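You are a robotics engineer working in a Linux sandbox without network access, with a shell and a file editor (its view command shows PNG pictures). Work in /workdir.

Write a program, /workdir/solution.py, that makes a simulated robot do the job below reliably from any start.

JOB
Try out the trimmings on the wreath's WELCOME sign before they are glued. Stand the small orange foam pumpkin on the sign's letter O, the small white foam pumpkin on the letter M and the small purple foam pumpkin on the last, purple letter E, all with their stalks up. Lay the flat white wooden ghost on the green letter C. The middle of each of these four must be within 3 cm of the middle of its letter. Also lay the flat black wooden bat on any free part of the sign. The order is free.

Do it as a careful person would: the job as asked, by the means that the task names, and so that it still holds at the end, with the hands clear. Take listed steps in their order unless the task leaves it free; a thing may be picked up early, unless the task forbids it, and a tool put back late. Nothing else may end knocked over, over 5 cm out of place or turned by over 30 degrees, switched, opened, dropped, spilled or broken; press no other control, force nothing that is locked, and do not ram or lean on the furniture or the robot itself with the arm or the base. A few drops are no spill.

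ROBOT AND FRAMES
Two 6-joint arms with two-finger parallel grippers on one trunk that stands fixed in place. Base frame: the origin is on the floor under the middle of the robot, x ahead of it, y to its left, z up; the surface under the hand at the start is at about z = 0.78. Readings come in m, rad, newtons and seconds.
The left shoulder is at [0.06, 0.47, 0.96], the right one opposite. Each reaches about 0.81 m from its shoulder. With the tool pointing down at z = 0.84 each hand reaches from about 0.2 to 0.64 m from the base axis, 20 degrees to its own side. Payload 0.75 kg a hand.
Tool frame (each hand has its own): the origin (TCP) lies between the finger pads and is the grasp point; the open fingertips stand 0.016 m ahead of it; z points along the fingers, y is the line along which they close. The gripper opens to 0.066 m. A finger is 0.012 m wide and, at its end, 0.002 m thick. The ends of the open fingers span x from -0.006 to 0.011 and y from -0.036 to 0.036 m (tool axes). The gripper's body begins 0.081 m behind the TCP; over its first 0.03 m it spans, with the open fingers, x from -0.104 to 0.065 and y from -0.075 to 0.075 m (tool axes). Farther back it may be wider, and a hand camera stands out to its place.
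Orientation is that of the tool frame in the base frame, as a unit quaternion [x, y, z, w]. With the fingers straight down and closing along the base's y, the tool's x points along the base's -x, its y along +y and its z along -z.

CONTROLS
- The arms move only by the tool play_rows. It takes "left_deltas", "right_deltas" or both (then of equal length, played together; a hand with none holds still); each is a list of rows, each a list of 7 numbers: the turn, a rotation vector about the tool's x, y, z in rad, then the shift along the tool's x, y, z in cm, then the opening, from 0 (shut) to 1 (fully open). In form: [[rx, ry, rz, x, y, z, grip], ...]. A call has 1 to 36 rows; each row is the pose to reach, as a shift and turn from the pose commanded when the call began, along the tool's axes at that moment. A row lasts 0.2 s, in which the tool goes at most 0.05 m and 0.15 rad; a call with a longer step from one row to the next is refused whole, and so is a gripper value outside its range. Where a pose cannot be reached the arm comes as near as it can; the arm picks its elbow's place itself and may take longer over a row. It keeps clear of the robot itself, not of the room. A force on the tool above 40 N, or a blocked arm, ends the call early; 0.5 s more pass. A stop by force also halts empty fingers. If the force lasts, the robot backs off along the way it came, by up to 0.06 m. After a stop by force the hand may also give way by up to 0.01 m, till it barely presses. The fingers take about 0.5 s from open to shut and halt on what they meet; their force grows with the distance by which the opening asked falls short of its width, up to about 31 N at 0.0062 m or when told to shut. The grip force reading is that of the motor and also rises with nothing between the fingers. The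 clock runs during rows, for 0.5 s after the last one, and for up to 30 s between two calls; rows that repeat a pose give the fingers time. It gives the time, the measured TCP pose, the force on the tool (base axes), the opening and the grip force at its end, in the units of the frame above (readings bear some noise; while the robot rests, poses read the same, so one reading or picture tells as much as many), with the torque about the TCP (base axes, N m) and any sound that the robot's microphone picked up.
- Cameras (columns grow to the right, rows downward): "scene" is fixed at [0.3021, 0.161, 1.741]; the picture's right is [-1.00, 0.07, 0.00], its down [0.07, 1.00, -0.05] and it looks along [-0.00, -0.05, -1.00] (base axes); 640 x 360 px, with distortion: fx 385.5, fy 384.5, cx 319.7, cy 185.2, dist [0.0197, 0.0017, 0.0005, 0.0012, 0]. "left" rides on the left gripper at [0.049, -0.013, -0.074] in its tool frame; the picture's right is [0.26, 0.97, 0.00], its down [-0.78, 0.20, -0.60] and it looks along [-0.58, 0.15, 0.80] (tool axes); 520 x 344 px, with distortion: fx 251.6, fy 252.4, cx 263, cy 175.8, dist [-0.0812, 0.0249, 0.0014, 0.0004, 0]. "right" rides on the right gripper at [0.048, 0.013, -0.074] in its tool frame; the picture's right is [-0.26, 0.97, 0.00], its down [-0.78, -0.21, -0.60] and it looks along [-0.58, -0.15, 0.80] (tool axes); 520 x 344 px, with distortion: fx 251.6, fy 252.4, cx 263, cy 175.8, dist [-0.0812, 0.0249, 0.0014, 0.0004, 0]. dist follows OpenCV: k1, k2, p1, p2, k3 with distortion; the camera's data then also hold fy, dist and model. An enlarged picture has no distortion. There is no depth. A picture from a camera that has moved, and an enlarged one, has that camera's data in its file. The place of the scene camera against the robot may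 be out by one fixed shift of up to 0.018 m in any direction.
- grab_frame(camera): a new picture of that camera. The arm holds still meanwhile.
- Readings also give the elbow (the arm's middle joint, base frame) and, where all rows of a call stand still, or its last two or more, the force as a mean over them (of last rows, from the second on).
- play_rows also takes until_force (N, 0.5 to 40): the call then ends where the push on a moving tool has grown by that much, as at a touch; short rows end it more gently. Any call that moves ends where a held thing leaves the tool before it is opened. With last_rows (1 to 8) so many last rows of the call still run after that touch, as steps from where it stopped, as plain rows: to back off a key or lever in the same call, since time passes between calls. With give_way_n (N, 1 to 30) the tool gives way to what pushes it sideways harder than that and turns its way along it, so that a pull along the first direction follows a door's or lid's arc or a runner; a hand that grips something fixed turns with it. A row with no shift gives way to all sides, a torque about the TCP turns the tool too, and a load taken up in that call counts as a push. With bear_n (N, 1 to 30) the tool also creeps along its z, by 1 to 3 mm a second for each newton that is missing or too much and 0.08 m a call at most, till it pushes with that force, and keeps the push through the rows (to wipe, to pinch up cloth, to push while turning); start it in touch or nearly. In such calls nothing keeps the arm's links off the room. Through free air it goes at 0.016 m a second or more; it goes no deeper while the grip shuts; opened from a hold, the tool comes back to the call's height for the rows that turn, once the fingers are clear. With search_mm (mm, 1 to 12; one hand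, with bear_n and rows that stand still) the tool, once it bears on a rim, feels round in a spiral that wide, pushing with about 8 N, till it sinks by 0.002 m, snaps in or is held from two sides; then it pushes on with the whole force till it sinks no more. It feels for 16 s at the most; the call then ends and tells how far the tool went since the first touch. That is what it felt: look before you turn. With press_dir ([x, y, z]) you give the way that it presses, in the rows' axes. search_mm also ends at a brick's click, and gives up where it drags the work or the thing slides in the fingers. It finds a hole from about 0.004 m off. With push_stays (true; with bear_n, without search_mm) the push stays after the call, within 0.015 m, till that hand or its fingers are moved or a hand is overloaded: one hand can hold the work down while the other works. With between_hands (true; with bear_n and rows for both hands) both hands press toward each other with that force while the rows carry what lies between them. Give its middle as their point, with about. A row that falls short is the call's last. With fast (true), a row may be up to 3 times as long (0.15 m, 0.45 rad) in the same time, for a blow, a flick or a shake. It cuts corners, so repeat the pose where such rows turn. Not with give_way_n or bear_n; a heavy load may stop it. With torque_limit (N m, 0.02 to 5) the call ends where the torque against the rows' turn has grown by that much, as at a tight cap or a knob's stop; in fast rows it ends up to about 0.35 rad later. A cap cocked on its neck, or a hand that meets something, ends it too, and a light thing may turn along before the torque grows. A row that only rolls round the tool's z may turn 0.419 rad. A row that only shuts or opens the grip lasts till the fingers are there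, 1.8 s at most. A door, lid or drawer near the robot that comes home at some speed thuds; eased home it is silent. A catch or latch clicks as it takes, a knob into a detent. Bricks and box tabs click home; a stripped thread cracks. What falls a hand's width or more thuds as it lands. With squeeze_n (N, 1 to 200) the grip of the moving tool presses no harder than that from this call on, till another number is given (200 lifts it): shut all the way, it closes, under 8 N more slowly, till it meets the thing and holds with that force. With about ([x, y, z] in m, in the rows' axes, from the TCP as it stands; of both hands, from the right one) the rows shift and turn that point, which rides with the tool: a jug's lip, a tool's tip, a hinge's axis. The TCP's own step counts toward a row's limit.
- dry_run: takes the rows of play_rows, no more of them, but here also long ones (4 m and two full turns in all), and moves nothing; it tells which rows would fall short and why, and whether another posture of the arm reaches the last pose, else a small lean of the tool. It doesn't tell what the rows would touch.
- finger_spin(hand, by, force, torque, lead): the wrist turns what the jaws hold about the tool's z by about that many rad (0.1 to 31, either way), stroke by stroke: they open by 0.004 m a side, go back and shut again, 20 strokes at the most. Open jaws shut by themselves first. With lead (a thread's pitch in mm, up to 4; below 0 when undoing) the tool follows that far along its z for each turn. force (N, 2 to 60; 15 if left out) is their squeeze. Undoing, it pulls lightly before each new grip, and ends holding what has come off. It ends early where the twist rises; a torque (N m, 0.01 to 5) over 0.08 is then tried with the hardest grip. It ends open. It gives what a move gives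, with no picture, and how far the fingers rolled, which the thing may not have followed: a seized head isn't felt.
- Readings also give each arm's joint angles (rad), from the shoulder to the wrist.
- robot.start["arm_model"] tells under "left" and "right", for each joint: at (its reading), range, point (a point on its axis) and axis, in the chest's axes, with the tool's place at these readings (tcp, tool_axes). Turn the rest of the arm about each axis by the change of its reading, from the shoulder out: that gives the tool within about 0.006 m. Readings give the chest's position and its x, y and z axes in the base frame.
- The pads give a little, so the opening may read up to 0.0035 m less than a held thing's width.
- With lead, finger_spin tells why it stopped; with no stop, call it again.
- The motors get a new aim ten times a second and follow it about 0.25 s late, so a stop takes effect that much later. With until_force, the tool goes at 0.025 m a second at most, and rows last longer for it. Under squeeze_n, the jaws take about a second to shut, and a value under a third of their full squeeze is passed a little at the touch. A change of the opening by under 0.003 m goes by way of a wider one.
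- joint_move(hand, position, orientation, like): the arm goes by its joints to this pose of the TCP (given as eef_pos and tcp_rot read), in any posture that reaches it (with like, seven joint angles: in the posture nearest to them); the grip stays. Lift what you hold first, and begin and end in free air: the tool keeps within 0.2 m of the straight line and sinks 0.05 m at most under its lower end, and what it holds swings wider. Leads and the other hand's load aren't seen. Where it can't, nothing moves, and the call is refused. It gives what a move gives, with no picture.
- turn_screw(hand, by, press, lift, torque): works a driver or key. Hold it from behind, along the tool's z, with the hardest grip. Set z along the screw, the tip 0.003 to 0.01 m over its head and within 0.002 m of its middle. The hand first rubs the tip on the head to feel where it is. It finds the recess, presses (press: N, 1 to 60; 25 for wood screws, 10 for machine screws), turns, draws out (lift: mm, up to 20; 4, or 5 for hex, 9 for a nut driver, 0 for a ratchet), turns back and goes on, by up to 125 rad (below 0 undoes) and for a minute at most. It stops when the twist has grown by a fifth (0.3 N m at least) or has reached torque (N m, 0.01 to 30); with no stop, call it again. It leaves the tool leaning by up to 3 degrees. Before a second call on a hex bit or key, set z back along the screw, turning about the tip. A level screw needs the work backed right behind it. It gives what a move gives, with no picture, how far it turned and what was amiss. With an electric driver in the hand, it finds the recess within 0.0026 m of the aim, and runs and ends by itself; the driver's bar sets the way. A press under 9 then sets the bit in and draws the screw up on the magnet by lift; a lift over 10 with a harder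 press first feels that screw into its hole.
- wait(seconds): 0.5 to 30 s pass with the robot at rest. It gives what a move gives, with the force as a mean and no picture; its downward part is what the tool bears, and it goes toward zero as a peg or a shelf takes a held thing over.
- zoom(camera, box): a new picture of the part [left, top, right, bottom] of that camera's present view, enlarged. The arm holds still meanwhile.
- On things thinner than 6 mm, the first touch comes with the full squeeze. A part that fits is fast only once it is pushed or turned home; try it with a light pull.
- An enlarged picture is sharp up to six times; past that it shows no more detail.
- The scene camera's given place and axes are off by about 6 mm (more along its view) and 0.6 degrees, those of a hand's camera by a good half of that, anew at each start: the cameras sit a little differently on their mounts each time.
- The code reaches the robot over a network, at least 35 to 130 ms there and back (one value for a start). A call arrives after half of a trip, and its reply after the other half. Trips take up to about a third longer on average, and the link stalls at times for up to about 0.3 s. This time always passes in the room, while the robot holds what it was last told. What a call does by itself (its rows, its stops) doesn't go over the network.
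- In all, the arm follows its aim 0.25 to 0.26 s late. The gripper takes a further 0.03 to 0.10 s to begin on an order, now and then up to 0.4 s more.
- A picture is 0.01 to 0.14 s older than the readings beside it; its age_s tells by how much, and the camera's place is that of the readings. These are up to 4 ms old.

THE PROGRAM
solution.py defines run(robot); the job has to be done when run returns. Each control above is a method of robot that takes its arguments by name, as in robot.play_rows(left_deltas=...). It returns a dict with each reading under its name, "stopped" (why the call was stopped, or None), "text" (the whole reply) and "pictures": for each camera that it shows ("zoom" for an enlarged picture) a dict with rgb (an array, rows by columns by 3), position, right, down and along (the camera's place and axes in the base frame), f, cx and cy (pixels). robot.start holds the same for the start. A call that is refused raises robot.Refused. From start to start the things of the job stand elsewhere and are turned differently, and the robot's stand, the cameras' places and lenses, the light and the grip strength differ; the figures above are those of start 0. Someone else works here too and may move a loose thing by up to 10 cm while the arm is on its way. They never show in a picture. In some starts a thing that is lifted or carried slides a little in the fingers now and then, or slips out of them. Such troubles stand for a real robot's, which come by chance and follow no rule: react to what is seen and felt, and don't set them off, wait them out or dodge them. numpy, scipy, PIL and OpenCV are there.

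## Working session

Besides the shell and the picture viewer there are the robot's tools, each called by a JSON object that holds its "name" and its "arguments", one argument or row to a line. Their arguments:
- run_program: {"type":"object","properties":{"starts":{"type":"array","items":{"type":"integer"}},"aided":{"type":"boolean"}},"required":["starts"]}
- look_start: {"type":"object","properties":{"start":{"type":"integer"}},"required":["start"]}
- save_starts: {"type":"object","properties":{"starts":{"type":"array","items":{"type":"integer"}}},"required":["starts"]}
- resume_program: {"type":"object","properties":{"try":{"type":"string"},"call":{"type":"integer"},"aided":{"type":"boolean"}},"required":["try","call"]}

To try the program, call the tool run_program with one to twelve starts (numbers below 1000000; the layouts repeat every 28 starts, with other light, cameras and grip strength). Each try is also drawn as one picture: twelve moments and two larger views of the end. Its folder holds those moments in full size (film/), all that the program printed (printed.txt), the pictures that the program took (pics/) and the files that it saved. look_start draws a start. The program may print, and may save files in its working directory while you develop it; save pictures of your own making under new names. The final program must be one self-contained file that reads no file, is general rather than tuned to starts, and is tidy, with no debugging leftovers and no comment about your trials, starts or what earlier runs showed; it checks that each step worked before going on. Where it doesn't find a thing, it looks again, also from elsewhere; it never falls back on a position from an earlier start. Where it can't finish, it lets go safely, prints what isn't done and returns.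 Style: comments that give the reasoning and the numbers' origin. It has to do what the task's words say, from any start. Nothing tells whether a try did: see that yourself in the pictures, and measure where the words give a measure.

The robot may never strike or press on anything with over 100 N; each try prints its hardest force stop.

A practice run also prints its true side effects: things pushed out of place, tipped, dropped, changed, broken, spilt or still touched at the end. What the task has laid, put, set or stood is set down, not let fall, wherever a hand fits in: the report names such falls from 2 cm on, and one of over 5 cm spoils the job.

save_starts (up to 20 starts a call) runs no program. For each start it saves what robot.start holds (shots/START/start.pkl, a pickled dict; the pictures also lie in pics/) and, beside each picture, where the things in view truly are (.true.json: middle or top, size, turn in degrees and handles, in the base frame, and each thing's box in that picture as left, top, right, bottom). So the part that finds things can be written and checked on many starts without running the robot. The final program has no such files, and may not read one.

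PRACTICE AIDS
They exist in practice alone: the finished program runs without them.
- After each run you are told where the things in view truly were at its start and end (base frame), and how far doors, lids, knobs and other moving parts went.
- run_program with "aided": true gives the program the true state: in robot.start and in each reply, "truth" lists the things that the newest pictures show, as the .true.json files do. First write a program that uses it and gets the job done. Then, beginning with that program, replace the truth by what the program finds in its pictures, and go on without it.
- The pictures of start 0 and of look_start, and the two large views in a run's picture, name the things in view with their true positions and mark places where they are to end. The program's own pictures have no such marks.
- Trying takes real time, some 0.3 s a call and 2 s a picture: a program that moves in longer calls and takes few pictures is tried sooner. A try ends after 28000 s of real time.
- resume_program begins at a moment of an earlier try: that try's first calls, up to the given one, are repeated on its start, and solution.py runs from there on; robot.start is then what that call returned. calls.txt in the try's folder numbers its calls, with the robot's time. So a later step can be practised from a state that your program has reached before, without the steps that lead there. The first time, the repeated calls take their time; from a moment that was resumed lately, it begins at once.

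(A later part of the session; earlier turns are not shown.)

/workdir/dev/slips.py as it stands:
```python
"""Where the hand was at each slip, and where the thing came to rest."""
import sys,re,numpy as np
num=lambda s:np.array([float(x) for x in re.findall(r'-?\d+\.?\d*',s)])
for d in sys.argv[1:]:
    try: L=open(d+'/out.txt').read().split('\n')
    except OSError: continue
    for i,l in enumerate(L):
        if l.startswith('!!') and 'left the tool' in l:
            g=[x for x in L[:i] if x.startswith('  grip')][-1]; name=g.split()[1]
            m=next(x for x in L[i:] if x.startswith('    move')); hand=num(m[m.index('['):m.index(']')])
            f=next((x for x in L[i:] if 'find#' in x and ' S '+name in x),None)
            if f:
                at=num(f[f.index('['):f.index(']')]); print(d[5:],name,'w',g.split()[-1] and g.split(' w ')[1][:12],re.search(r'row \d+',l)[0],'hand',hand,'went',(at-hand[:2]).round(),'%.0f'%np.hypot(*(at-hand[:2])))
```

{"name": "run_program", "arguments": {
  "starts": [164,169,28014,147,155,138,158,166]
}}

```text
start 164: the program ran to its end; ended at 452 s after 200 calls; force stops 0; side effects: none; picture: runs/028_start164/film.png
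truly, at the start (base frame, m): wooden ghost middle [0.298, 0.265, 0.781], turned 85.0 degrees; welcome sign middle [0.479, 0.078, 0.783], turned 90.0 degrees; wooden bat middle [0.412, 0.472, 0.781], turned 9.0 degrees; foam pumpkin middle [0.293, -0.034, 0.804], turned 6.0 degrees; sign face top [0.479, 0.199, 0.784], turned 89.0 degrees; foam pumpkin middle [0.332, 0.034, 0.804], turned 81.0 degrees; foam pumpkin middle [0.356, -0.172, 0.804], turned -81.0 degrees
truly, at the end (base frame, m): wooden ghost middle [0.478, 0.076, 0.786], turned 61.0 degrees; welcome sign middle [0.479, 0.076, 0.783], turned 90.0 degrees; wooden bat middle [0.464, -0.007, 0.785], turned -51.0 degrees; foam pumpkin middle [0.469, 0.208, 0.808], turned 26.0 degrees; sign face top [0.48, 0.198, 0.784], turned 89.0 degrees; foam pumpkin middle [0.476, 0.141, 0.808], turned 82.0 degrees; foam pumpkin middle [0.465, 0.272, 0.808], turned -41.0 degrees; flat striped mesh piece middle [0.612, 0.7, 0.782], its own corners [[0.517, 0.827, 0.787], [0.517, 0.573, 0.79], [0.707, 0.573, 0.79], [0.707, 0.827, 0.787]], 100% lying open
Fetching the ghost: stopped in row 18 (left hand): the held thing left the tool; the commanded pose is now the measured one
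All five trimmings are in place.

start 169: the program ran to its end; ended at 391 s after 180 calls; force stops 0; side effects: none; picture: runs/028_start169/film.png
truly, at the start (base frame, m): wooden ghost middle [0.324, 0.228, 0.781], turned 171.0 degrees; welcome sign middle [0.534, 0.06, 0.783], turned -90.0 degrees; wooden bat middle [0.503, 0.375, 0.781], turned -48.0 degrees; foam pumpkin middle [0.368, -0.21, 0.804], turned 66.0 degrees; sign face top [0.534, -0.062, 0.784], turned -91.0 degrees; foam pumpkin middle [0.401, 0.108, 0.804], turned -99.0 degrees; foam pumpkin middle [0.462, -0.395, 0.804], turned 94.0 degrees
truly, at the end (base frame, m): wooden ghost middle [0.536, 0.059, 0.786], turned -141.0 degrees; welcome sign middle [0.534, 0.059, 0.783], turned -90.0 degrees; wooden bat middle [0.536, 0.183, 0.786], turned -39.0 degrees; foam pumpkin middle [0.539, -0.082, 0.809], turned 122.0 degrees; sign face top [0.534, -0.062, 0.784], turned -91.0 degrees; foam pumpkin middle [0.537, -0.006, 0.809], turned -70.0 degrees; foam pumpkin middle [0.553, -0.139, 0.809], turned 103.0 degrees
Fetching the ghost: stopped in row 10 (left hand): the held thing left the tool; the commanded pose is now the measured one
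All five trimmings are in place.

start 28014: the program ran to its end; ended at 533 s after 237 calls; force stops 0; side effects: none; picture: runs/028_start28014/film.png
truly, at the start (base frame, m): wooden ghost middle [0.231, 0.139, 0.781], turned -170.0 degrees; welcome sign middle [0.405, 0.072, 0.783], turned 91.0 degrees; wooden bat middle [0.261, 0.369, 0.781], turned 154.0 degrees; foam pumpkin middle [0.22, -0.096, 0.804], turned -80.0 degrees; sign face top [0.402, 0.193, 0.784], turned 91.0 degrees; foam pumpkin middle [0.242, 0.015, 0.804], turned -99.0 degrees; foam pumpkin middle [0.34, -0.327, 0.804], turned -82.0 degrees; tied mesh curl middle [0.727, 0.208, 0.824], its own corners [[0.708, 0.268, 0.803], [0.774, 0.181, 0.826], [0.759, 0.165, 0.824], [0.67, 0.222, 0.812]], 82% lying open; tied mesh curl middle [0.758, 0.055, 0.814], its own corners [[0.771, 0.044, 0.81], [0.77, 0.085, 0.813], [0.754, 0.08, 0.812], [0.743, 0.027, 0.81]], 100% lying open; tied mesh curl middle [0.75, 0.144, 0.832], its own corners [[0.747, 0.171, 0.834], [0.781, 0.161, 0.832], [0.772, 0.135, 0.828], [0.721, 0.115, 0.819]], 100% lying open; tied mesh curl middle [0.763, 0.217, 0.834], its own corners [[0.766, 0.262, 0.806], [0.779, 0.171, 0.842], [0.775, 0.171, 0.844], [0.754, 0.26, 0.807]], 57% lying open
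truly, at the end (base frame, m): wooden ghost middle [0.399, 0.073, 0.785], turned 139.0 degrees; welcome sign middle [0.405, 0.072, 0.783], turned 91.0 degrees; wooden bat middle [0.391, -0.024, 0.785], turned 129.0 degrees; foam pumpkin middle [0.394, 0.204, 0.808], turned 23.0 degrees; sign face top [0.402, 0.193, 0.784], turned 91.0 degrees; foam pumpkin middle [0.398, 0.136, 0.808], turned -169.0 degrees; foam pumpkin middle [0.383, 0.271, 0.808], turned -7.0 degrees; flat striped mesh piece middle [0.562, 0.65, 0.782], its own corners [[0.467, 0.777, 0.787], [0.467, 0.523, 0.79], [0.657, 0.523, 0.79], [0.658, 0.777, 0.787]], 100% lying open
Fetching the white pumpkin: it is no longer where it was
All five trimmings are in place.

start 147: the program ran to its end; ended at 414 s after 181 calls; force stops 0; side effects: none; picture: runs/028_start147/film.png
truly, at the start (base frame, m): wooden ghost middle [0.365, 0.268, 0.781], turned -92.0 degrees; welcome sign middle [0.467, 0.128, 0.783], turned -96.0 degrees; wooden bat middle [0.298, 0.444, 0.781], turned -126.0 degrees; foam pumpkin middle [0.292, -0.071, 0.804], turned -18.0 degrees; sign face top [0.454, 0.008, 0.784], turned -97.0 degrees; foam pumpkin middle [0.348, 0.105, 0.804], turned 83.0 degrees; foam pumpkin middle [0.487, -0.329, 0.804], turned 130.0 degrees
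truly, at the end (base frame, m): wooden ghost middle [0.47, 0.135, 0.786], turned -120.0 degrees; welcome sign middle [0.469, 0.134, 0.783], turned -96.0 degrees; wooden bat middle [0.484, 0.3, 0.786], turned 172.0 degrees; foam pumpkin middle [0.463, -0.004, 0.808], turned 25.0 degrees; sign face top [0.456, 0.013, 0.784], turned -97.0 degrees; foam pumpkin middle [0.463, 0.069, 0.808], turned 74.0 degrees; foam pumpkin middle [0.463, -0.065, 0.808], turned 150.0 degrees; flat striped mesh piece middle [0.612, 0.65, 0.782], its own corners [[0.517, 0.777, 0.787], [0.517, 0.523, 0.79], [0.707, 0.523, 0.79], [0.708, 0.777, 0.787]], 100% lying open
Fetching the white pumpkin: it has to be taken another way
Fetching the bat: stopped in row 6 (left hand): the held thing left the tool; the commanded pose is now the measured one
All five trimmings are in place.

start 155: the program ran to its end; ended at 513 s after 211 calls; force stops 0; side effects: none; picture: runs/028_start155/film.png
truly, at the start (base frame, m): wooden ghost middle [0.256, 0.078, 0.781], turned -5.0 degrees; welcome sign middle [0.428, 0.059, 0.783], turned 90.0 degrees; wooden bat middle [0.239, 0.156, 0.781], turned 150.0 degrees; foam pumpkin middle [0.266, -0.195, 0.804], turned 45.0 degrees; sign face top [0.428, 0.181, 0.784], turned 89.0 degrees; foam pumpkin middle [0.243, -0.024, 0.804], turned -86.0 degrees; foam pumpkin middle [0.422, -0.37, 0.804], turned 100.0 degrees; tied mesh curl middle [0.727, 0.158, 0.824], its own corners [[0.708, 0.218, 0.803], [0.774, 0.131, 0.826], [0.759, 0.115, 0.824], [0.67, 0.172, 0.812]], 82% lying open; tied mesh curl middle [0.763, 0.167, 0.834], its own corners [[0.766, 0.212, 0.806], [0.779, 0.121, 0.842], [0.775, 0.121, 0.844], [0.754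, 0.21, 0.807]], 57% lying open; tied mesh curl middle [0.75, 0.094, 0.832], its own corners [[0.747, 0.121, 0.834], [0.78, 0.111, 0.832], [0.772, 0.085, 0.828], [0.721, 0.065, 0.819]], 100% lying open; tied mesh curl middle [0.765, 0.07, 0.871], its own corners [[0.731, 0.058, 0.878], [0.771, 0.109, 0.853], [0.788, 0.096, 0.862], [0.753, 0.045, 0.887]], 32% lying open
truly, at the end (base frame, m): wooden ghost middle [0.429, 0.06, 0.786], turned 30.0 degrees; welcome sign middle [0.428, 0.059, 0.783], turned 90.0 degrees; wooden bat middle [0.414, -0.065, 0.785], turned 60.0 degrees; foam pumpkin middle [0.421, 0.19, 0.808], turned 97.0 degrees; sign face top [0.428, 0.181, 0.784], turned 89.0 degrees; foam pumpkin middle [0.428, 0.121, 0.808], turned -116.0 degrees; foam pumpkin middle [0.415, 0.256, 0.808], turned -161.0 degrees; flat striped mesh piece middle [0.562, 0.6, 0.782], its own corners [[0.467, 0.727, 0.787], [0.467, 0.473, 0.79], [0.657, 0.473, 0.79], [0.658, 0.727, 0.787]], 100% lying open; small bowl middle [0.61, -0.73, 0.801], turned -90.0 degrees
All five trimmings are in place.

start 138: the program ran to its end; ended at 383 s after 183 calls; force stops 0; side effects: none; picture: runs/028_start138/film.png
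truly, at the start (base frame, m): wooden ghost middle [0.393, 0.275, 0.781], turned -79.0 degrees; welcome sign middle [0.515, 0.247, 0.783], turned -96.0 degrees; wooden bat middle [0.388, 0.467, 0.781], turned 19.0 degrees; foam pumpkin middle [0.401, -0.076, 0.804], turned -171.0 degrees; sign face top [0.503, 0.127, 0.784], turned -96.0 degrees; foam pumpkin middle [0.328, 0.155, 0.804], turned -6.0 degrees; foam pumpkin middle [0.501, -0.167, 0.804], turned -144.0 degrees; tied mesh curl middle [0.827, 0.258, 0.824], its own corners [[0.808, 0.318, 0.803], [0.874, 0.231, 0.826], [0.859, 0.215, 0.824], [0.77, 0.272, 0.812]], 82% lying open
truly, at the end (base frame, m): wooden ghost middle [0.535, 0.252, 0.786], turned -109.0 degrees; welcome sign middle [0.53, 0.253, 0.783], turned -94.0 degrees; wooden bat middle [0.545, 0.421, 0.786], turned 0.0 degrees; foam pumpkin middle [0.528, 0.133, 0.808], turned 171.0 degrees; sign face top [0.521, 0.132, 0.784], turned -95.0 degrees; foam pumpkin middle [0.525, 0.185, 0.808], turned -58.0 degrees; foam pumpkin middle [0.526, 0.061, 0.808], turned -115.0 degrees
All five trimmings are in place.

start 158: the program ran to its end; ended at 339 s after 151 calls; force stops 0; side effects: none; picture: runs/028_start158/film.png
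truly, at the start (base frame, m): wooden ghost middle [0.319, 0.195, 0.781], turned 92.0 degrees; welcome sign middle [0.48, 0.064, 0.783], turned -87.0 degrees; wooden bat middle [0.397, 0.476, 0.781], turned -12.0 degrees; foam pumpkin middle [0.295, -0.148, 0.804], turned 18.0 degrees; sign face top [0.486, -0.057, 0.784], turned -88.0 degrees; foam pumpkin middle [0.277, 0.115, 0.804], turned -3.0 degrees; foam pumpkin middle [0.401, -0.278, 0.804], turned -160.0 degrees
truly, at the end (base frame, m): wooden ghost middle [0.498, 0.061, 0.786], turned 50.0 degrees; welcome sign middle [0.488, 0.063, 0.783], turned -87.0 degrees; wooden bat middle [0.481, 0.228, 0.786], turned -20.0 degrees; foam pumpkin middle [0.501, -0.077, 0.809], turned 34.0 degrees; sign face top [0.495, -0.059, 0.784], turned -87.0 degrees; foam pumpkin middle [0.495, 0.005, 0.809], turned -20.0 degrees; foam pumpkin middle [0.511, -0.137, 0.809], turned -153.0 degrees
All five trimmings are in place.

start 166: the program ran to its end; ended at 506 s after 209 calls; force stops 0; side effects: none; picture: runs/028_start166/film.png
truly, at the start (base frame, m): wooden ghost middle [0.393, 0.275, 0.781], turned -79.0 degrees; welcome sign middle [0.515, 0.247, 0.783], turned -96.0 degrees; wooden bat middle [0.388, 0.467, 0.781], turned 19.0 degrees; foam pumpkin middle [0.401, -0.076, 0.804], turned -171.0 degrees; sign face top [0.503, 0.127, 0.784], turned -96.0 degrees; foam pumpkin middle [0.328, 0.155, 0.804], turned -6.0 degrees; foam pumpkin middle [0.501, -0.167, 0.804], turned -144.0 degrees
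truly, at the end (base frame, m): wooden ghost middle [0.53, 0.256, 0.786], turned -108.0 degrees; welcome sign middle [0.525, 0.254, 0.783], turned -95.0 degrees; wooden bat middle [0.544, 0.42, 0.786], turned 0.0 degrees; foam pumpkin middle [0.524, 0.126, 0.808], turned 158.0 degrees; sign face top [0.515, 0.133, 0.784], turned -95.0 degrees; foam pumpkin middle [0.516, 0.192, 0.808], turned -38.0 degrees; foam pumpkin middle [0.522, 0.061, 0.808], turned -110.0 degrees
All five trimmings are in place.
```

```bash
cd /workdir && python3 dev/slips.py runs/028_*; grep -h "^  grip \(ghost\|bat\)" runs/028_start164/out.txt | cut -c1-70 | head -8; for s in 158 166; do grep "S sign\|nudge\|grip .*pumpkin" runs/028_start$s/out.txt | cut -c1-100 | sed -n '/grip purple/,$p' | head -48; echo; done
```

```text
028_start147 bat w 35.2 f 7.7 o row 6 hand [316. 447. 832.  50.  -0.] went [-16.  10.] 19
028_start164 ghost w 41.8 f 7.9 o row 18 hand [471.  75. 836. -29.  13.] went [-45.  43.] 63
028_start169 ghost w 38.5 f 7.9 o row 10 hand [448. 216. 833. -13.  12.] went [-38.  -1.] 38
  grip ghost w 41.8 f 7.9 off [ 0.6  2.  -0.1] F [3.1, -2.6, 8.2] t 10
  grip ghost w 55.4 f 0.1 off [0. 0. 0.] F [10.3, -10.5, -5.0] t 114.5
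  grip ghost w 41.5 f 7.7 off [0.4 1.4 0.9] F [14.3, -12.1, 2.7] t 154
  grip ghost w 41.5 f 8.2 off [-0.8  0.4 22.3] F [17.8, -17.8, -4.2] t
  grip ghost w 55.5 f 0.1 off [0. 0. 0.] F [6.0, -6.3, 4.5] t 166.1
  grip bat w 35.4 f 8.0 off [-0.1 -0.6  1.4] F [8.4, -1.9, 4.6] t 424.
  grip bat w 35.3 f 8.2 off [-0.4 -1.9 28.9] F [4.1, -4.4, -7.9] t 433
  grip bat w 50.3 f 0.1 off [0. 0. 0.] F [0.3, -0.3, 3.7] t 439.8
  grip purple pumpkin w 46.6 f 11.4 off [3.5 0.6 0.8] F [-9.1, -4.8, 6.7] t 154.2
  grip purple pumpkin w 45.5 f 11.4 off [-0.2 -1.9 23.6] F [-17.7, -14.5, 2.0] t 158.1
  find#18 S sign [507.6  69.4] yaw -87 score 0.55/0.00 up 1 tilt 0 same 0.00
    nudge -3.0 at [ 539.7 -131.7  808.6] ez 805.6 F [-1.4, -0.6, 5.0] T [-0.16, 0.14, 0.03]
    nudge -3.0 at [ 538.7 -131.7  804.9] ez 802.1 F [-16.9, -13.8, 4.3] T [0.23, -0.2, -0.02]
    nudge -3.0 at [ 539.3 -132.   804.9] ez 801.8 F [-18.1, -13.3, 7.7] T [-0.13, 0.07, -0.02]
    nudge 7.9 at [ 538.9 -132.4  806.1] ez 802.3 F [-18.2, -13.8, 2.0] T [0.25, -0.22, -0.01]
  grip purple pumpkin w 66.1 f 0.1 off [0. 0. 0.] F [4.0, 2.9, 0.2] t 169.6
  find#19 S sign [511.  71.] yaw -88 score 0.48/0.00 up 1 tilt 0 same 0.00
  grip white pumpkin w 44.8 f 10.6 off [ 4.  -1.8  0.7] F [-3.9, -11.1, 8.0] t 204.8
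  grip white pumpkin w 45.0 f 10.8 off [ 0.1 -1.4 23.5] F [-18.5, -14.4, 2.7] t 209.0
  find#27 S sign [508.8  70.6] yaw -86 score 0.49/0.00 up 1 tilt 0 same 0.00
    nudge -3.0 at [524.3 -63.1 809.7] ez 806.2 F [0.3, 0.3, 5.0] T [-0.27, 0.23, 0.03]
    nudge -3.0 at [524.7 -62.7 806.9] ez 803.5 F [3.5, 2.3, 4.9] T [-0.32, 0.22, 0.06]
    nudge -3.0 at [525.2 -62.3 806. ] ez 802.3 F [-0.4, -0.8, 8.3] T [-0.32, 0.2, -0.01]
    nudge -3.0 at [525.9 -61.6 806.3] ez 802.3 F [2.8, 3.6, 8.7] T [-0.32, 0.23, 0.02]
    nudge 9.7 at [525.4 -61.9 806.2] ez 802.2 F [0.3, 0.1, 2.7] T [0.19, -0.42, -0.03]
  grip white pumpkin w 65.9 f 0.1 off [0. 0. 0.] F [4.0, 5.0, 2.9] t 220.5
  find#28 S sign [517.   66.8] yaw -86 score 0.47/0.00 up 1 tilt 0 same 0.00
  grip orange pumpkin w 45.9 f 11.7 off [-0.3 -5.1  1.3] F [-5.2, 6.8, 7.2] t 260.0
  grip orange pumpkin w 45.9 f 11.2 off [-1.9  0.6 23.2] F [-18.8, 19.1, 1.6] t 264.6
  find#36 S sign [515.4  67.6] yaw -86 score 0.45/0.00 up 1 tilt 0 same 0.00
    nudge -3.0 at [521.7   3.1 807.3] ez 805.2 F [1.0, 0.2, 5.4] T [0.25, 0.24, -0.04]
    nudge -3.0 at [521.6   3.2 805.5] ez 802.9 F [-5.8, 7.1, 6.7] T [0.22, 0.22, 0.02]
    nudge -3.0 at [522.9   2.  805.4] ez 803.1 F [3.5, -3.4, 7.4] T [0.28, 0.3, 0.03]
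    nudge 10.1 at [522.4   2.5 805. ] ez 802.7 F [7.6, -8.6, 0.3] T [-0.31, -0.33, 0.04]
  grip orange pumpkin w 65.9 f 0.0 off [0. 0. 0.] F [6.0, -8.3, 0.7] t 275.9
  find#37 S sign [518.8  67.4] yaw -86 score 0.47/0.00 up 1 tilt 0 same 0.00
    nudge -1.7 at [424.1 493.6 802.9] ez 795.8 F [-7.2, 0.9, 25.3] T [0.56, 0.59, 0.27]
    nudge 7.9 at [422.8 492.9 802.5] ez 796.0 F [-1.4, 0.3, 8.1] T [0.41, -0.28, 0.04]
  find#45 S sign [516.6  67. ] yaw -86 score 0.47/0.00 up 1 tilt 0 same 0.00
  find#46 S sign [518.8  68.6] yaw -87 score 0.44/0.00 up 1 tilt 0 same 0.00

  grip purple pumpkin w 47.4 f 10.8 off [-0.6 -0.  -2.3] F [-7.7, -5.2, 7.0] t 149.2
  grip purple pumpkin w 47.2 f 9.8 off [ 0.9  0.4 32.3] F [5.9, 7.5, -6.3] t 155.4
  find#18 S sign [547.8 246.4] yaw -96 score 0.67/0.00 up 1 tilt 0 same 0.00
    nudge -3.0 at [399.6  43.3 805.4] ez 805.0 F [2.9, 5.6, 6.1] T [-0.44, 0.18, 0.05]
    nudge -3.0 at [399.2  42.7 802.5] ez 802.4 F [0.3, 1.4, 7.0] T [-0.5, 0.19, -0.06]
    nudge -3.0 at [399.4  43.  802.6] ez 802.4 F [1.5, 1.2, 11.1] T [-0.73, 0.08, -0.08]
    nudge 11.4 at [398.8  42.1 802.8] ez 802.8 F [-4.1, -6.6, 1.4] T [0.2, -0.21, 0.04]
  grip purple pumpkin w 65.8 f 0.0 off [0. 0. 0.] F [-3.9, -5.4, 1.2] t 166.2
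  find#19 S sign [548.8 244.4] yaw -95 score 0.52/0.00 up 1 tilt 0 same 0.00
  grip purple pumpkin w 46.8 f 10.1 off [ 0.7 -0.6  1. ] F [-6.1, 8.1, 3.7] t 202.7
  grip purple pumpkin w 46.8 f 10.0 off [-2.1 -0.5 25.2] F [-18.9, 14.3, 1.8] t 206.1
  find#27 S sign [546.  249.4] yaw -97 score 0.49/0.00 up 1 tilt 0 same 0.00
  grip purple pumpkin w 46.8 f 10.7 off [ 2.  -0.1 29. ] F [13.7, -9.8, -7.2] t 210.7
  find#28 S sign [547.4 247.2] yaw -96 score 0.49/0.00 up 1 tilt 0 same 0.00
    nudge -3.0 at [536.   49.6 807.7] ez 809.2 F [-0.8, 1.2, 6.3] T [0.3, 0.24, -0.07]
    nudge -3.0 at [536.5  49.  808. ] ez 809.1 F [-13.1, 10.7, 8.8] T [0.34, 0.25, -0.09]
    nudge 9.9 at [537.1  50.  808.3] ez 809.0 F [-4.0, 1.6, 0.6] T [-0.24, -0.32, 0.04]
  grip purple pumpkin w 65.6 f 0.2 off [0. 0. 0.] F [12.0, -10.8, 2.5] t 220.4
  find#29 S sign [551.8 247.4] yaw -95 score 0.51/0.00 up 1 tilt 0 same 0.00
  grip purple pumpkin w 47.2 f 10.1 off [3.2 1.2 1.1] F [-7.7, 6.8, 3.9] t 256.1
  grip purple pumpkin w 47.2 f 9.5 off [-1.2  0.8 26.8] F [-18.5, 17.0, 2.0] t 258.1
  find#37 S sign [549.6 251.2] yaw -96 score 0.52/0.00 up 1 tilt 0 same 0.00
    nudge -3.0 at [547.5  47.  808.9] ez 808.8 F [-0.6, 1.5, 6.5] T [0.21, 0.28, -0.05]
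    nudge -3.0 at [548.1  46.5 809.3] ez 808.7 F [-1.9, 2.1, 9.0] T [0.26, 0.31, -0.08]
    nudge 10.3 at [547.5  47.  808.9] ez 808.7 F [-3.6, 3.4, 2.2] T [-0.21, -0.38, -0.05]
  grip purple pumpkin w 66.0 f 0.1 off [0. 0. 0.] F [-0.7, 0.9, 1.9] t 267.8
  find#38 S sign [551.8 247.4] yaw -95 score 0.52/0.00 up 1 tilt 0 same 0.00
  grip white pumpkin w 44.8 f 10.5 off [ 0.8 -0.2  2.3] F [-3.9, 4.4, 4.6] t 313.3
  grip white pumpkin w 44.8 f 11.0 off [ 0.8  1.8 24.7] F [-19.3, 7.9, 1.6] t 318.7
  find#46 S sign [549.6 248.8] yaw -95 score 0.42/0.00 up 1 tilt 0 same 0.00
    nudge -3.0 at [549.4 116.7 812.8] ez 816.5 F [2.7, -2.0, 6.2] T [0.12, 0.27, -0.21]
    nudge -3.0 at [549.6 116.2 811.4] ez 813.7 F [3.9, -3.2, 5.5] T [0.16, 0.24, -0.26]
    nudge -3.0 at [548.8 116.5 807.1] ez 810.6 F [2.7, -1.2, 5.8] T [0.13, 0.27, -0.23]
    nudge -3.0 at [549.3 115.8 807.5] ez 810.3 F [-6.3, 4.1, 9.8] T [0.18, 0.19, -0.17]
    nudge 9.5 at [549.3 116.1 807.4] ez 810.4 F [5.5, -4.0, 0.4] T [-0.12, -0.51, 0.14]
  grip white pumpkin w 65.6 f 0.1 off [0. 0. 0.] F [11.7, -6.1, 1.6] t 330.4
  find#47 S sign [559.  248.6] yaw -94 score 0.51/0.00 up 1 tilt 0 same 0.00
  grip white pumpkin w 47.8 f 10.7 off [ 1.9 -1.5  0.9] F [-2.3, 2.4, 2.9] t 372.5
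  grip white pumpkin w 47.8 f 10.6 off [-0.9  0.3 27.4] F [-20.8, 13.9, 0.1] t 376.9
  find#57 S sign [556.8 250. ] yaw -94 score 0.45/0.00 up 1 tilt 0 same 0.00
    nudge -3.0 at [555.2 113.9 811.4] ez 812.2 F [-0.9, 0.5, 4.8] T [0.31, 0.29, -0.12]
    nudge -3.0 at [555.7 113.4 808.2] ez 809.6 F [0.3, 0.4, 5.1] T [0.26, 0.26, -0.1]
    nudge -3.0 at [555.8 113.4 807.2] ez 808.5 F [-3.9, 2.7, 6.6] T [0.33, 0.27, -0.08]
    nudge -3.0 at [556.5 112.7 807.4] ez 808.7 F [-3.0, 2.4, 9.1] T [0.36, 0.24, -0.09]
    nudge 9.2 at [556.1 112.8 807.9] ez 808.6 F [-7.0, 4.1, 2.8] T [-0.15, -0.41, 0.07]
  grip white pumpkin w 65.8 f 0.1 off [0. 0. 0.] F [-1.7, 0.0, 1.5] t 388.8
  find#58 S sign [559.  248.6] yaw -94 score 0.52/0.00 up 1 tilt 0 same 0.00
  grip orange pumpkin w 46.8 f 9.9 off [-1.1  0.8 -2. ] F [-0.2, 1.3, 4.5] t 423.4
```

```bash
cd /workdir && for s in 166 138; do grep "S sign\| [SH] purple\| [SH] white\|^plan\|^cal\|res " runs/028_start$s/out.txt | cut -c1-110 | sed 's/ up 1 tilt.*//; s/yaw -180 //' | awk '!/S sign/ || 1' | sed -n '1,200p' | grep -v "pumpkin \[ *[34][0-9][0-9]\.\|pumpkin \[ 5[0-9][0-9]\.[0-9 ] -1" ; echo; done | head -90
```

```text
  find#0 S sign [551.2 245.6] yaw -96 score 0.53/0.00
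cal left n 4 [ 22.  -7.   6. -68.  29.  23.  -2.  34.  -7.  -1.  12.   3.  -2.  -6.  -2.   3.   2.]
   res [0.5 1.1 1.3 0.7] tips [ 0.4 -0.1 -0.5  0.6]
cal right n 4 [ 15.  10.   1. -57.  18. -26.   5.  31.  -1.   8.   6.   1.   0.  -5.  -4.   2.  -0.]
   res [1.1 1.8 0.4 1.1] tips [ 0.4  0.1 -0.1  0.3]
  find#1 S sign [551.2 245.6] yaw -96 score 0.53/0.00
plan ghost cost 0.2 left [408.4 271.5 796.   11.    0. ] relay False
  find#9 S sign [547.2 246.4] yaw -96 score 0.45/0.00
  find#10 S sign [551.2 245.6] yaw -96 score 0.52/0.00
plan purple pumpkin cost 3.9 right [ 533.  -172.1  803.7   30.    15. ] relay left
  find#18 S sign [547.8 246.4] yaw -96 score 0.67/0.00
  find#19 S sign [548.8 244.4] yaw -95 score 0.52/0.00
plan purple pumpkin cost 1.0 left [399.7  38.1 804.  -50.   25. ] relay False
  find#27 S sign [546.  249.4] yaw -97 score 0.49/0.00
  find#28 S sign [547.4 247.2] yaw -96 score 0.49/0.00
  find#29 S sign [551.8 247.4] yaw -95 score 0.51/0.00
  find#31 S purple pumpkin [535.2  58.8] score 1.12/0.00
plan purple pumpkin cost 1.0 left [536.3  57.9 808.  -40.   25. ] relay False
  find#35 H purple pumpkin [538.4  54.4] score 1.02/0.43
  find#36 H purple pumpkin [538.  56.] score 1.01/0.00
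  find#37 S sign [549.6 251.2] yaw -96 score 0.52/0.00
  find#38 S sign [551.8 247.4] yaw -95 score 0.52/0.00
  find#40 S purple pumpkin [543.2  54. ] score 1.11/0.00
plan white pumpkin cost 2.3 left [429.3 -83.  804.1 -60.   30. ] relay False
  find#46 S sign [549.6 248.8] yaw -95 score 0.42/0.00
  find#47 S sign [559.  248.6] yaw -94 score 0.51/0.00
  find#49 S purple pumpkin [552.   54.4] score 1.10/0.00
  find#50 S white pumpkin [555.2 132. ] score 0.92/0.80
plan white pumpkin cost 0.7 left [556.6 130.4 807.7 -50.   15. ] relay False
  find#53 H white pumpkin [555.2 128.8] score 0.83/0.48
  find#54 H white pumpkin [556.8 128. ] score 0.84/0.46
  find#55 H white pumpkin [555.6 129.2] score 0.84/0.46
  find#56 H white pumpkin [555.6 129.6] score 0.78/0.44
  find#57 S sign [556.8 250. ] yaw -94 score 0.45/0.00
  find#58 S sign [559.  248.6] yaw -94 score 0.52/0.00
  find#60 S purple pumpkin [552.   54.4] score 1.10/0.00
  find#61 S white pumpkin [554.2 119.8] score 0.97/0.81
plan orange pumpkin cost 0.4 left [357.  149.9 803.3 -50.    5. ] relay False
  find#66 S sign [554.4 250. ] yaw -95 score 0.40/0.00
  find#67 S sign [555.8 249.6] yaw -95 score 0.42/0.00
  find#68 S sign [559.  248.6] yaw -94 score 0.53/0.00
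  find#70 S purple pumpkin [552.   54.4] score 1.10/0.00
  find#71 S white pumpkin [553.6 119.2] score 0.96/0.81
plan bat cost 0.1 left [419.  470.1 796.   18.5   0. ] relay False
  find#76 S sign [556.8 250. ] yaw -94 score 0.56/0.00
  find#77 S sign [559.  250.4] yaw -94 score 0.49/0.00
  find#79 S purple pumpkin [552.   57.2] score 1.10/0.00
  find#80 S white pumpkin [553.6 122. ] score 0.96/0.82

  find#0 S sign [530.8 247.4] yaw -95 score 0.53/0.00
cal left n 4 [ 18. -13.   3. -64.  35.  22.  -0.  15.  -5.  -4.  12.   1.  -0.  -1.  -1.  -2.  -2.]
   res [0.6 0.8 1.4 0.4] tips [ 0.3  0.6 -0.2 -0.3]
cal right n 4 [ 23.   9.   2. -56.  19. -15.   6.  16.  -2.   7.  12.   3.   1.  -3.  -2.   1.   0.]
   res [1.2 0.9 0.9 0.7] tips [-0.1 -0.   0.   0.2]
  find#1 S sign [530.8 247.4] yaw -95 score 0.53/0.00
plan ghost cost 0.2 left [390.  274.7 796.   11.    0. ] relay False
  find#9 S sign [529.8 247.6] yaw -96 score 0.40/0.00
  find#10 S sign [530.8 247.4] yaw -95 score 0.52/0.00
plan purple pumpkin cost 4.0 right [ 515.2 -169.8  803.3   30.     5. ] relay left
  find#18 S sign [529.2 248.2] yaw -96 score 0.63/0.00
  find#19 S sign [530.8 247.4] yaw -95 score 0.52/0.00
plan purple pumpkin cost 1.0 left [359.5  -3.  804.  -60.   25. ] relay False
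  find#27 S sign [529.2 248.2] yaw -96 score 0.56/0.00
  find#28 S sign [532.  251.6] yaw -94 score 0.49/0.00
  find#30 S purple pumpkin [525.8  58.7] score 1.12/0.00
plan white pumpkin cost 2.3 left [411.3 -82.2 804.1 -60.   30. ] relay False
  find#36 S sign [531.6 253. ] yaw -94 score 0.42/0.00
  find#37 S sign [536.8 253.4] yaw -94 score 0.48/0.00
  find#39 S purple pumpkin [530.6  59.9] score 1.12/0.00
  find#40 S white pumpkin [533.2 131.6] score 0.98/0.00
plan orange pumpkin cost 0.3 left [338.7 153.7 803.  -50.    0. ] relay False
  find#45 S sign [535.8 254.8] yaw -94 score 0.49/0.00
  find#46 S sign [545.8 253.4] yaw -93 score 0.47/0.00
  find#48 S purple pumpkin [538.  60.] score 1.11/0.00
  find#49 S white pumpkin [542.  131.6] score 0.95/0.52
plan bat cost 0.1 left [400.6 473.3 796.   18.5   0. ] relay False
  find#54 S sign [544.8 253. ] yaw -94 score 0.44/0.00
  find#55 S sign [544.6 252.2] yaw -94 score 0.43/0.00
  find#57 S purple pumpkin [538.  60.] score 1.11/0.00
  find#58 S white pumpkin [542.  131.6] score 0.95/0.52
```

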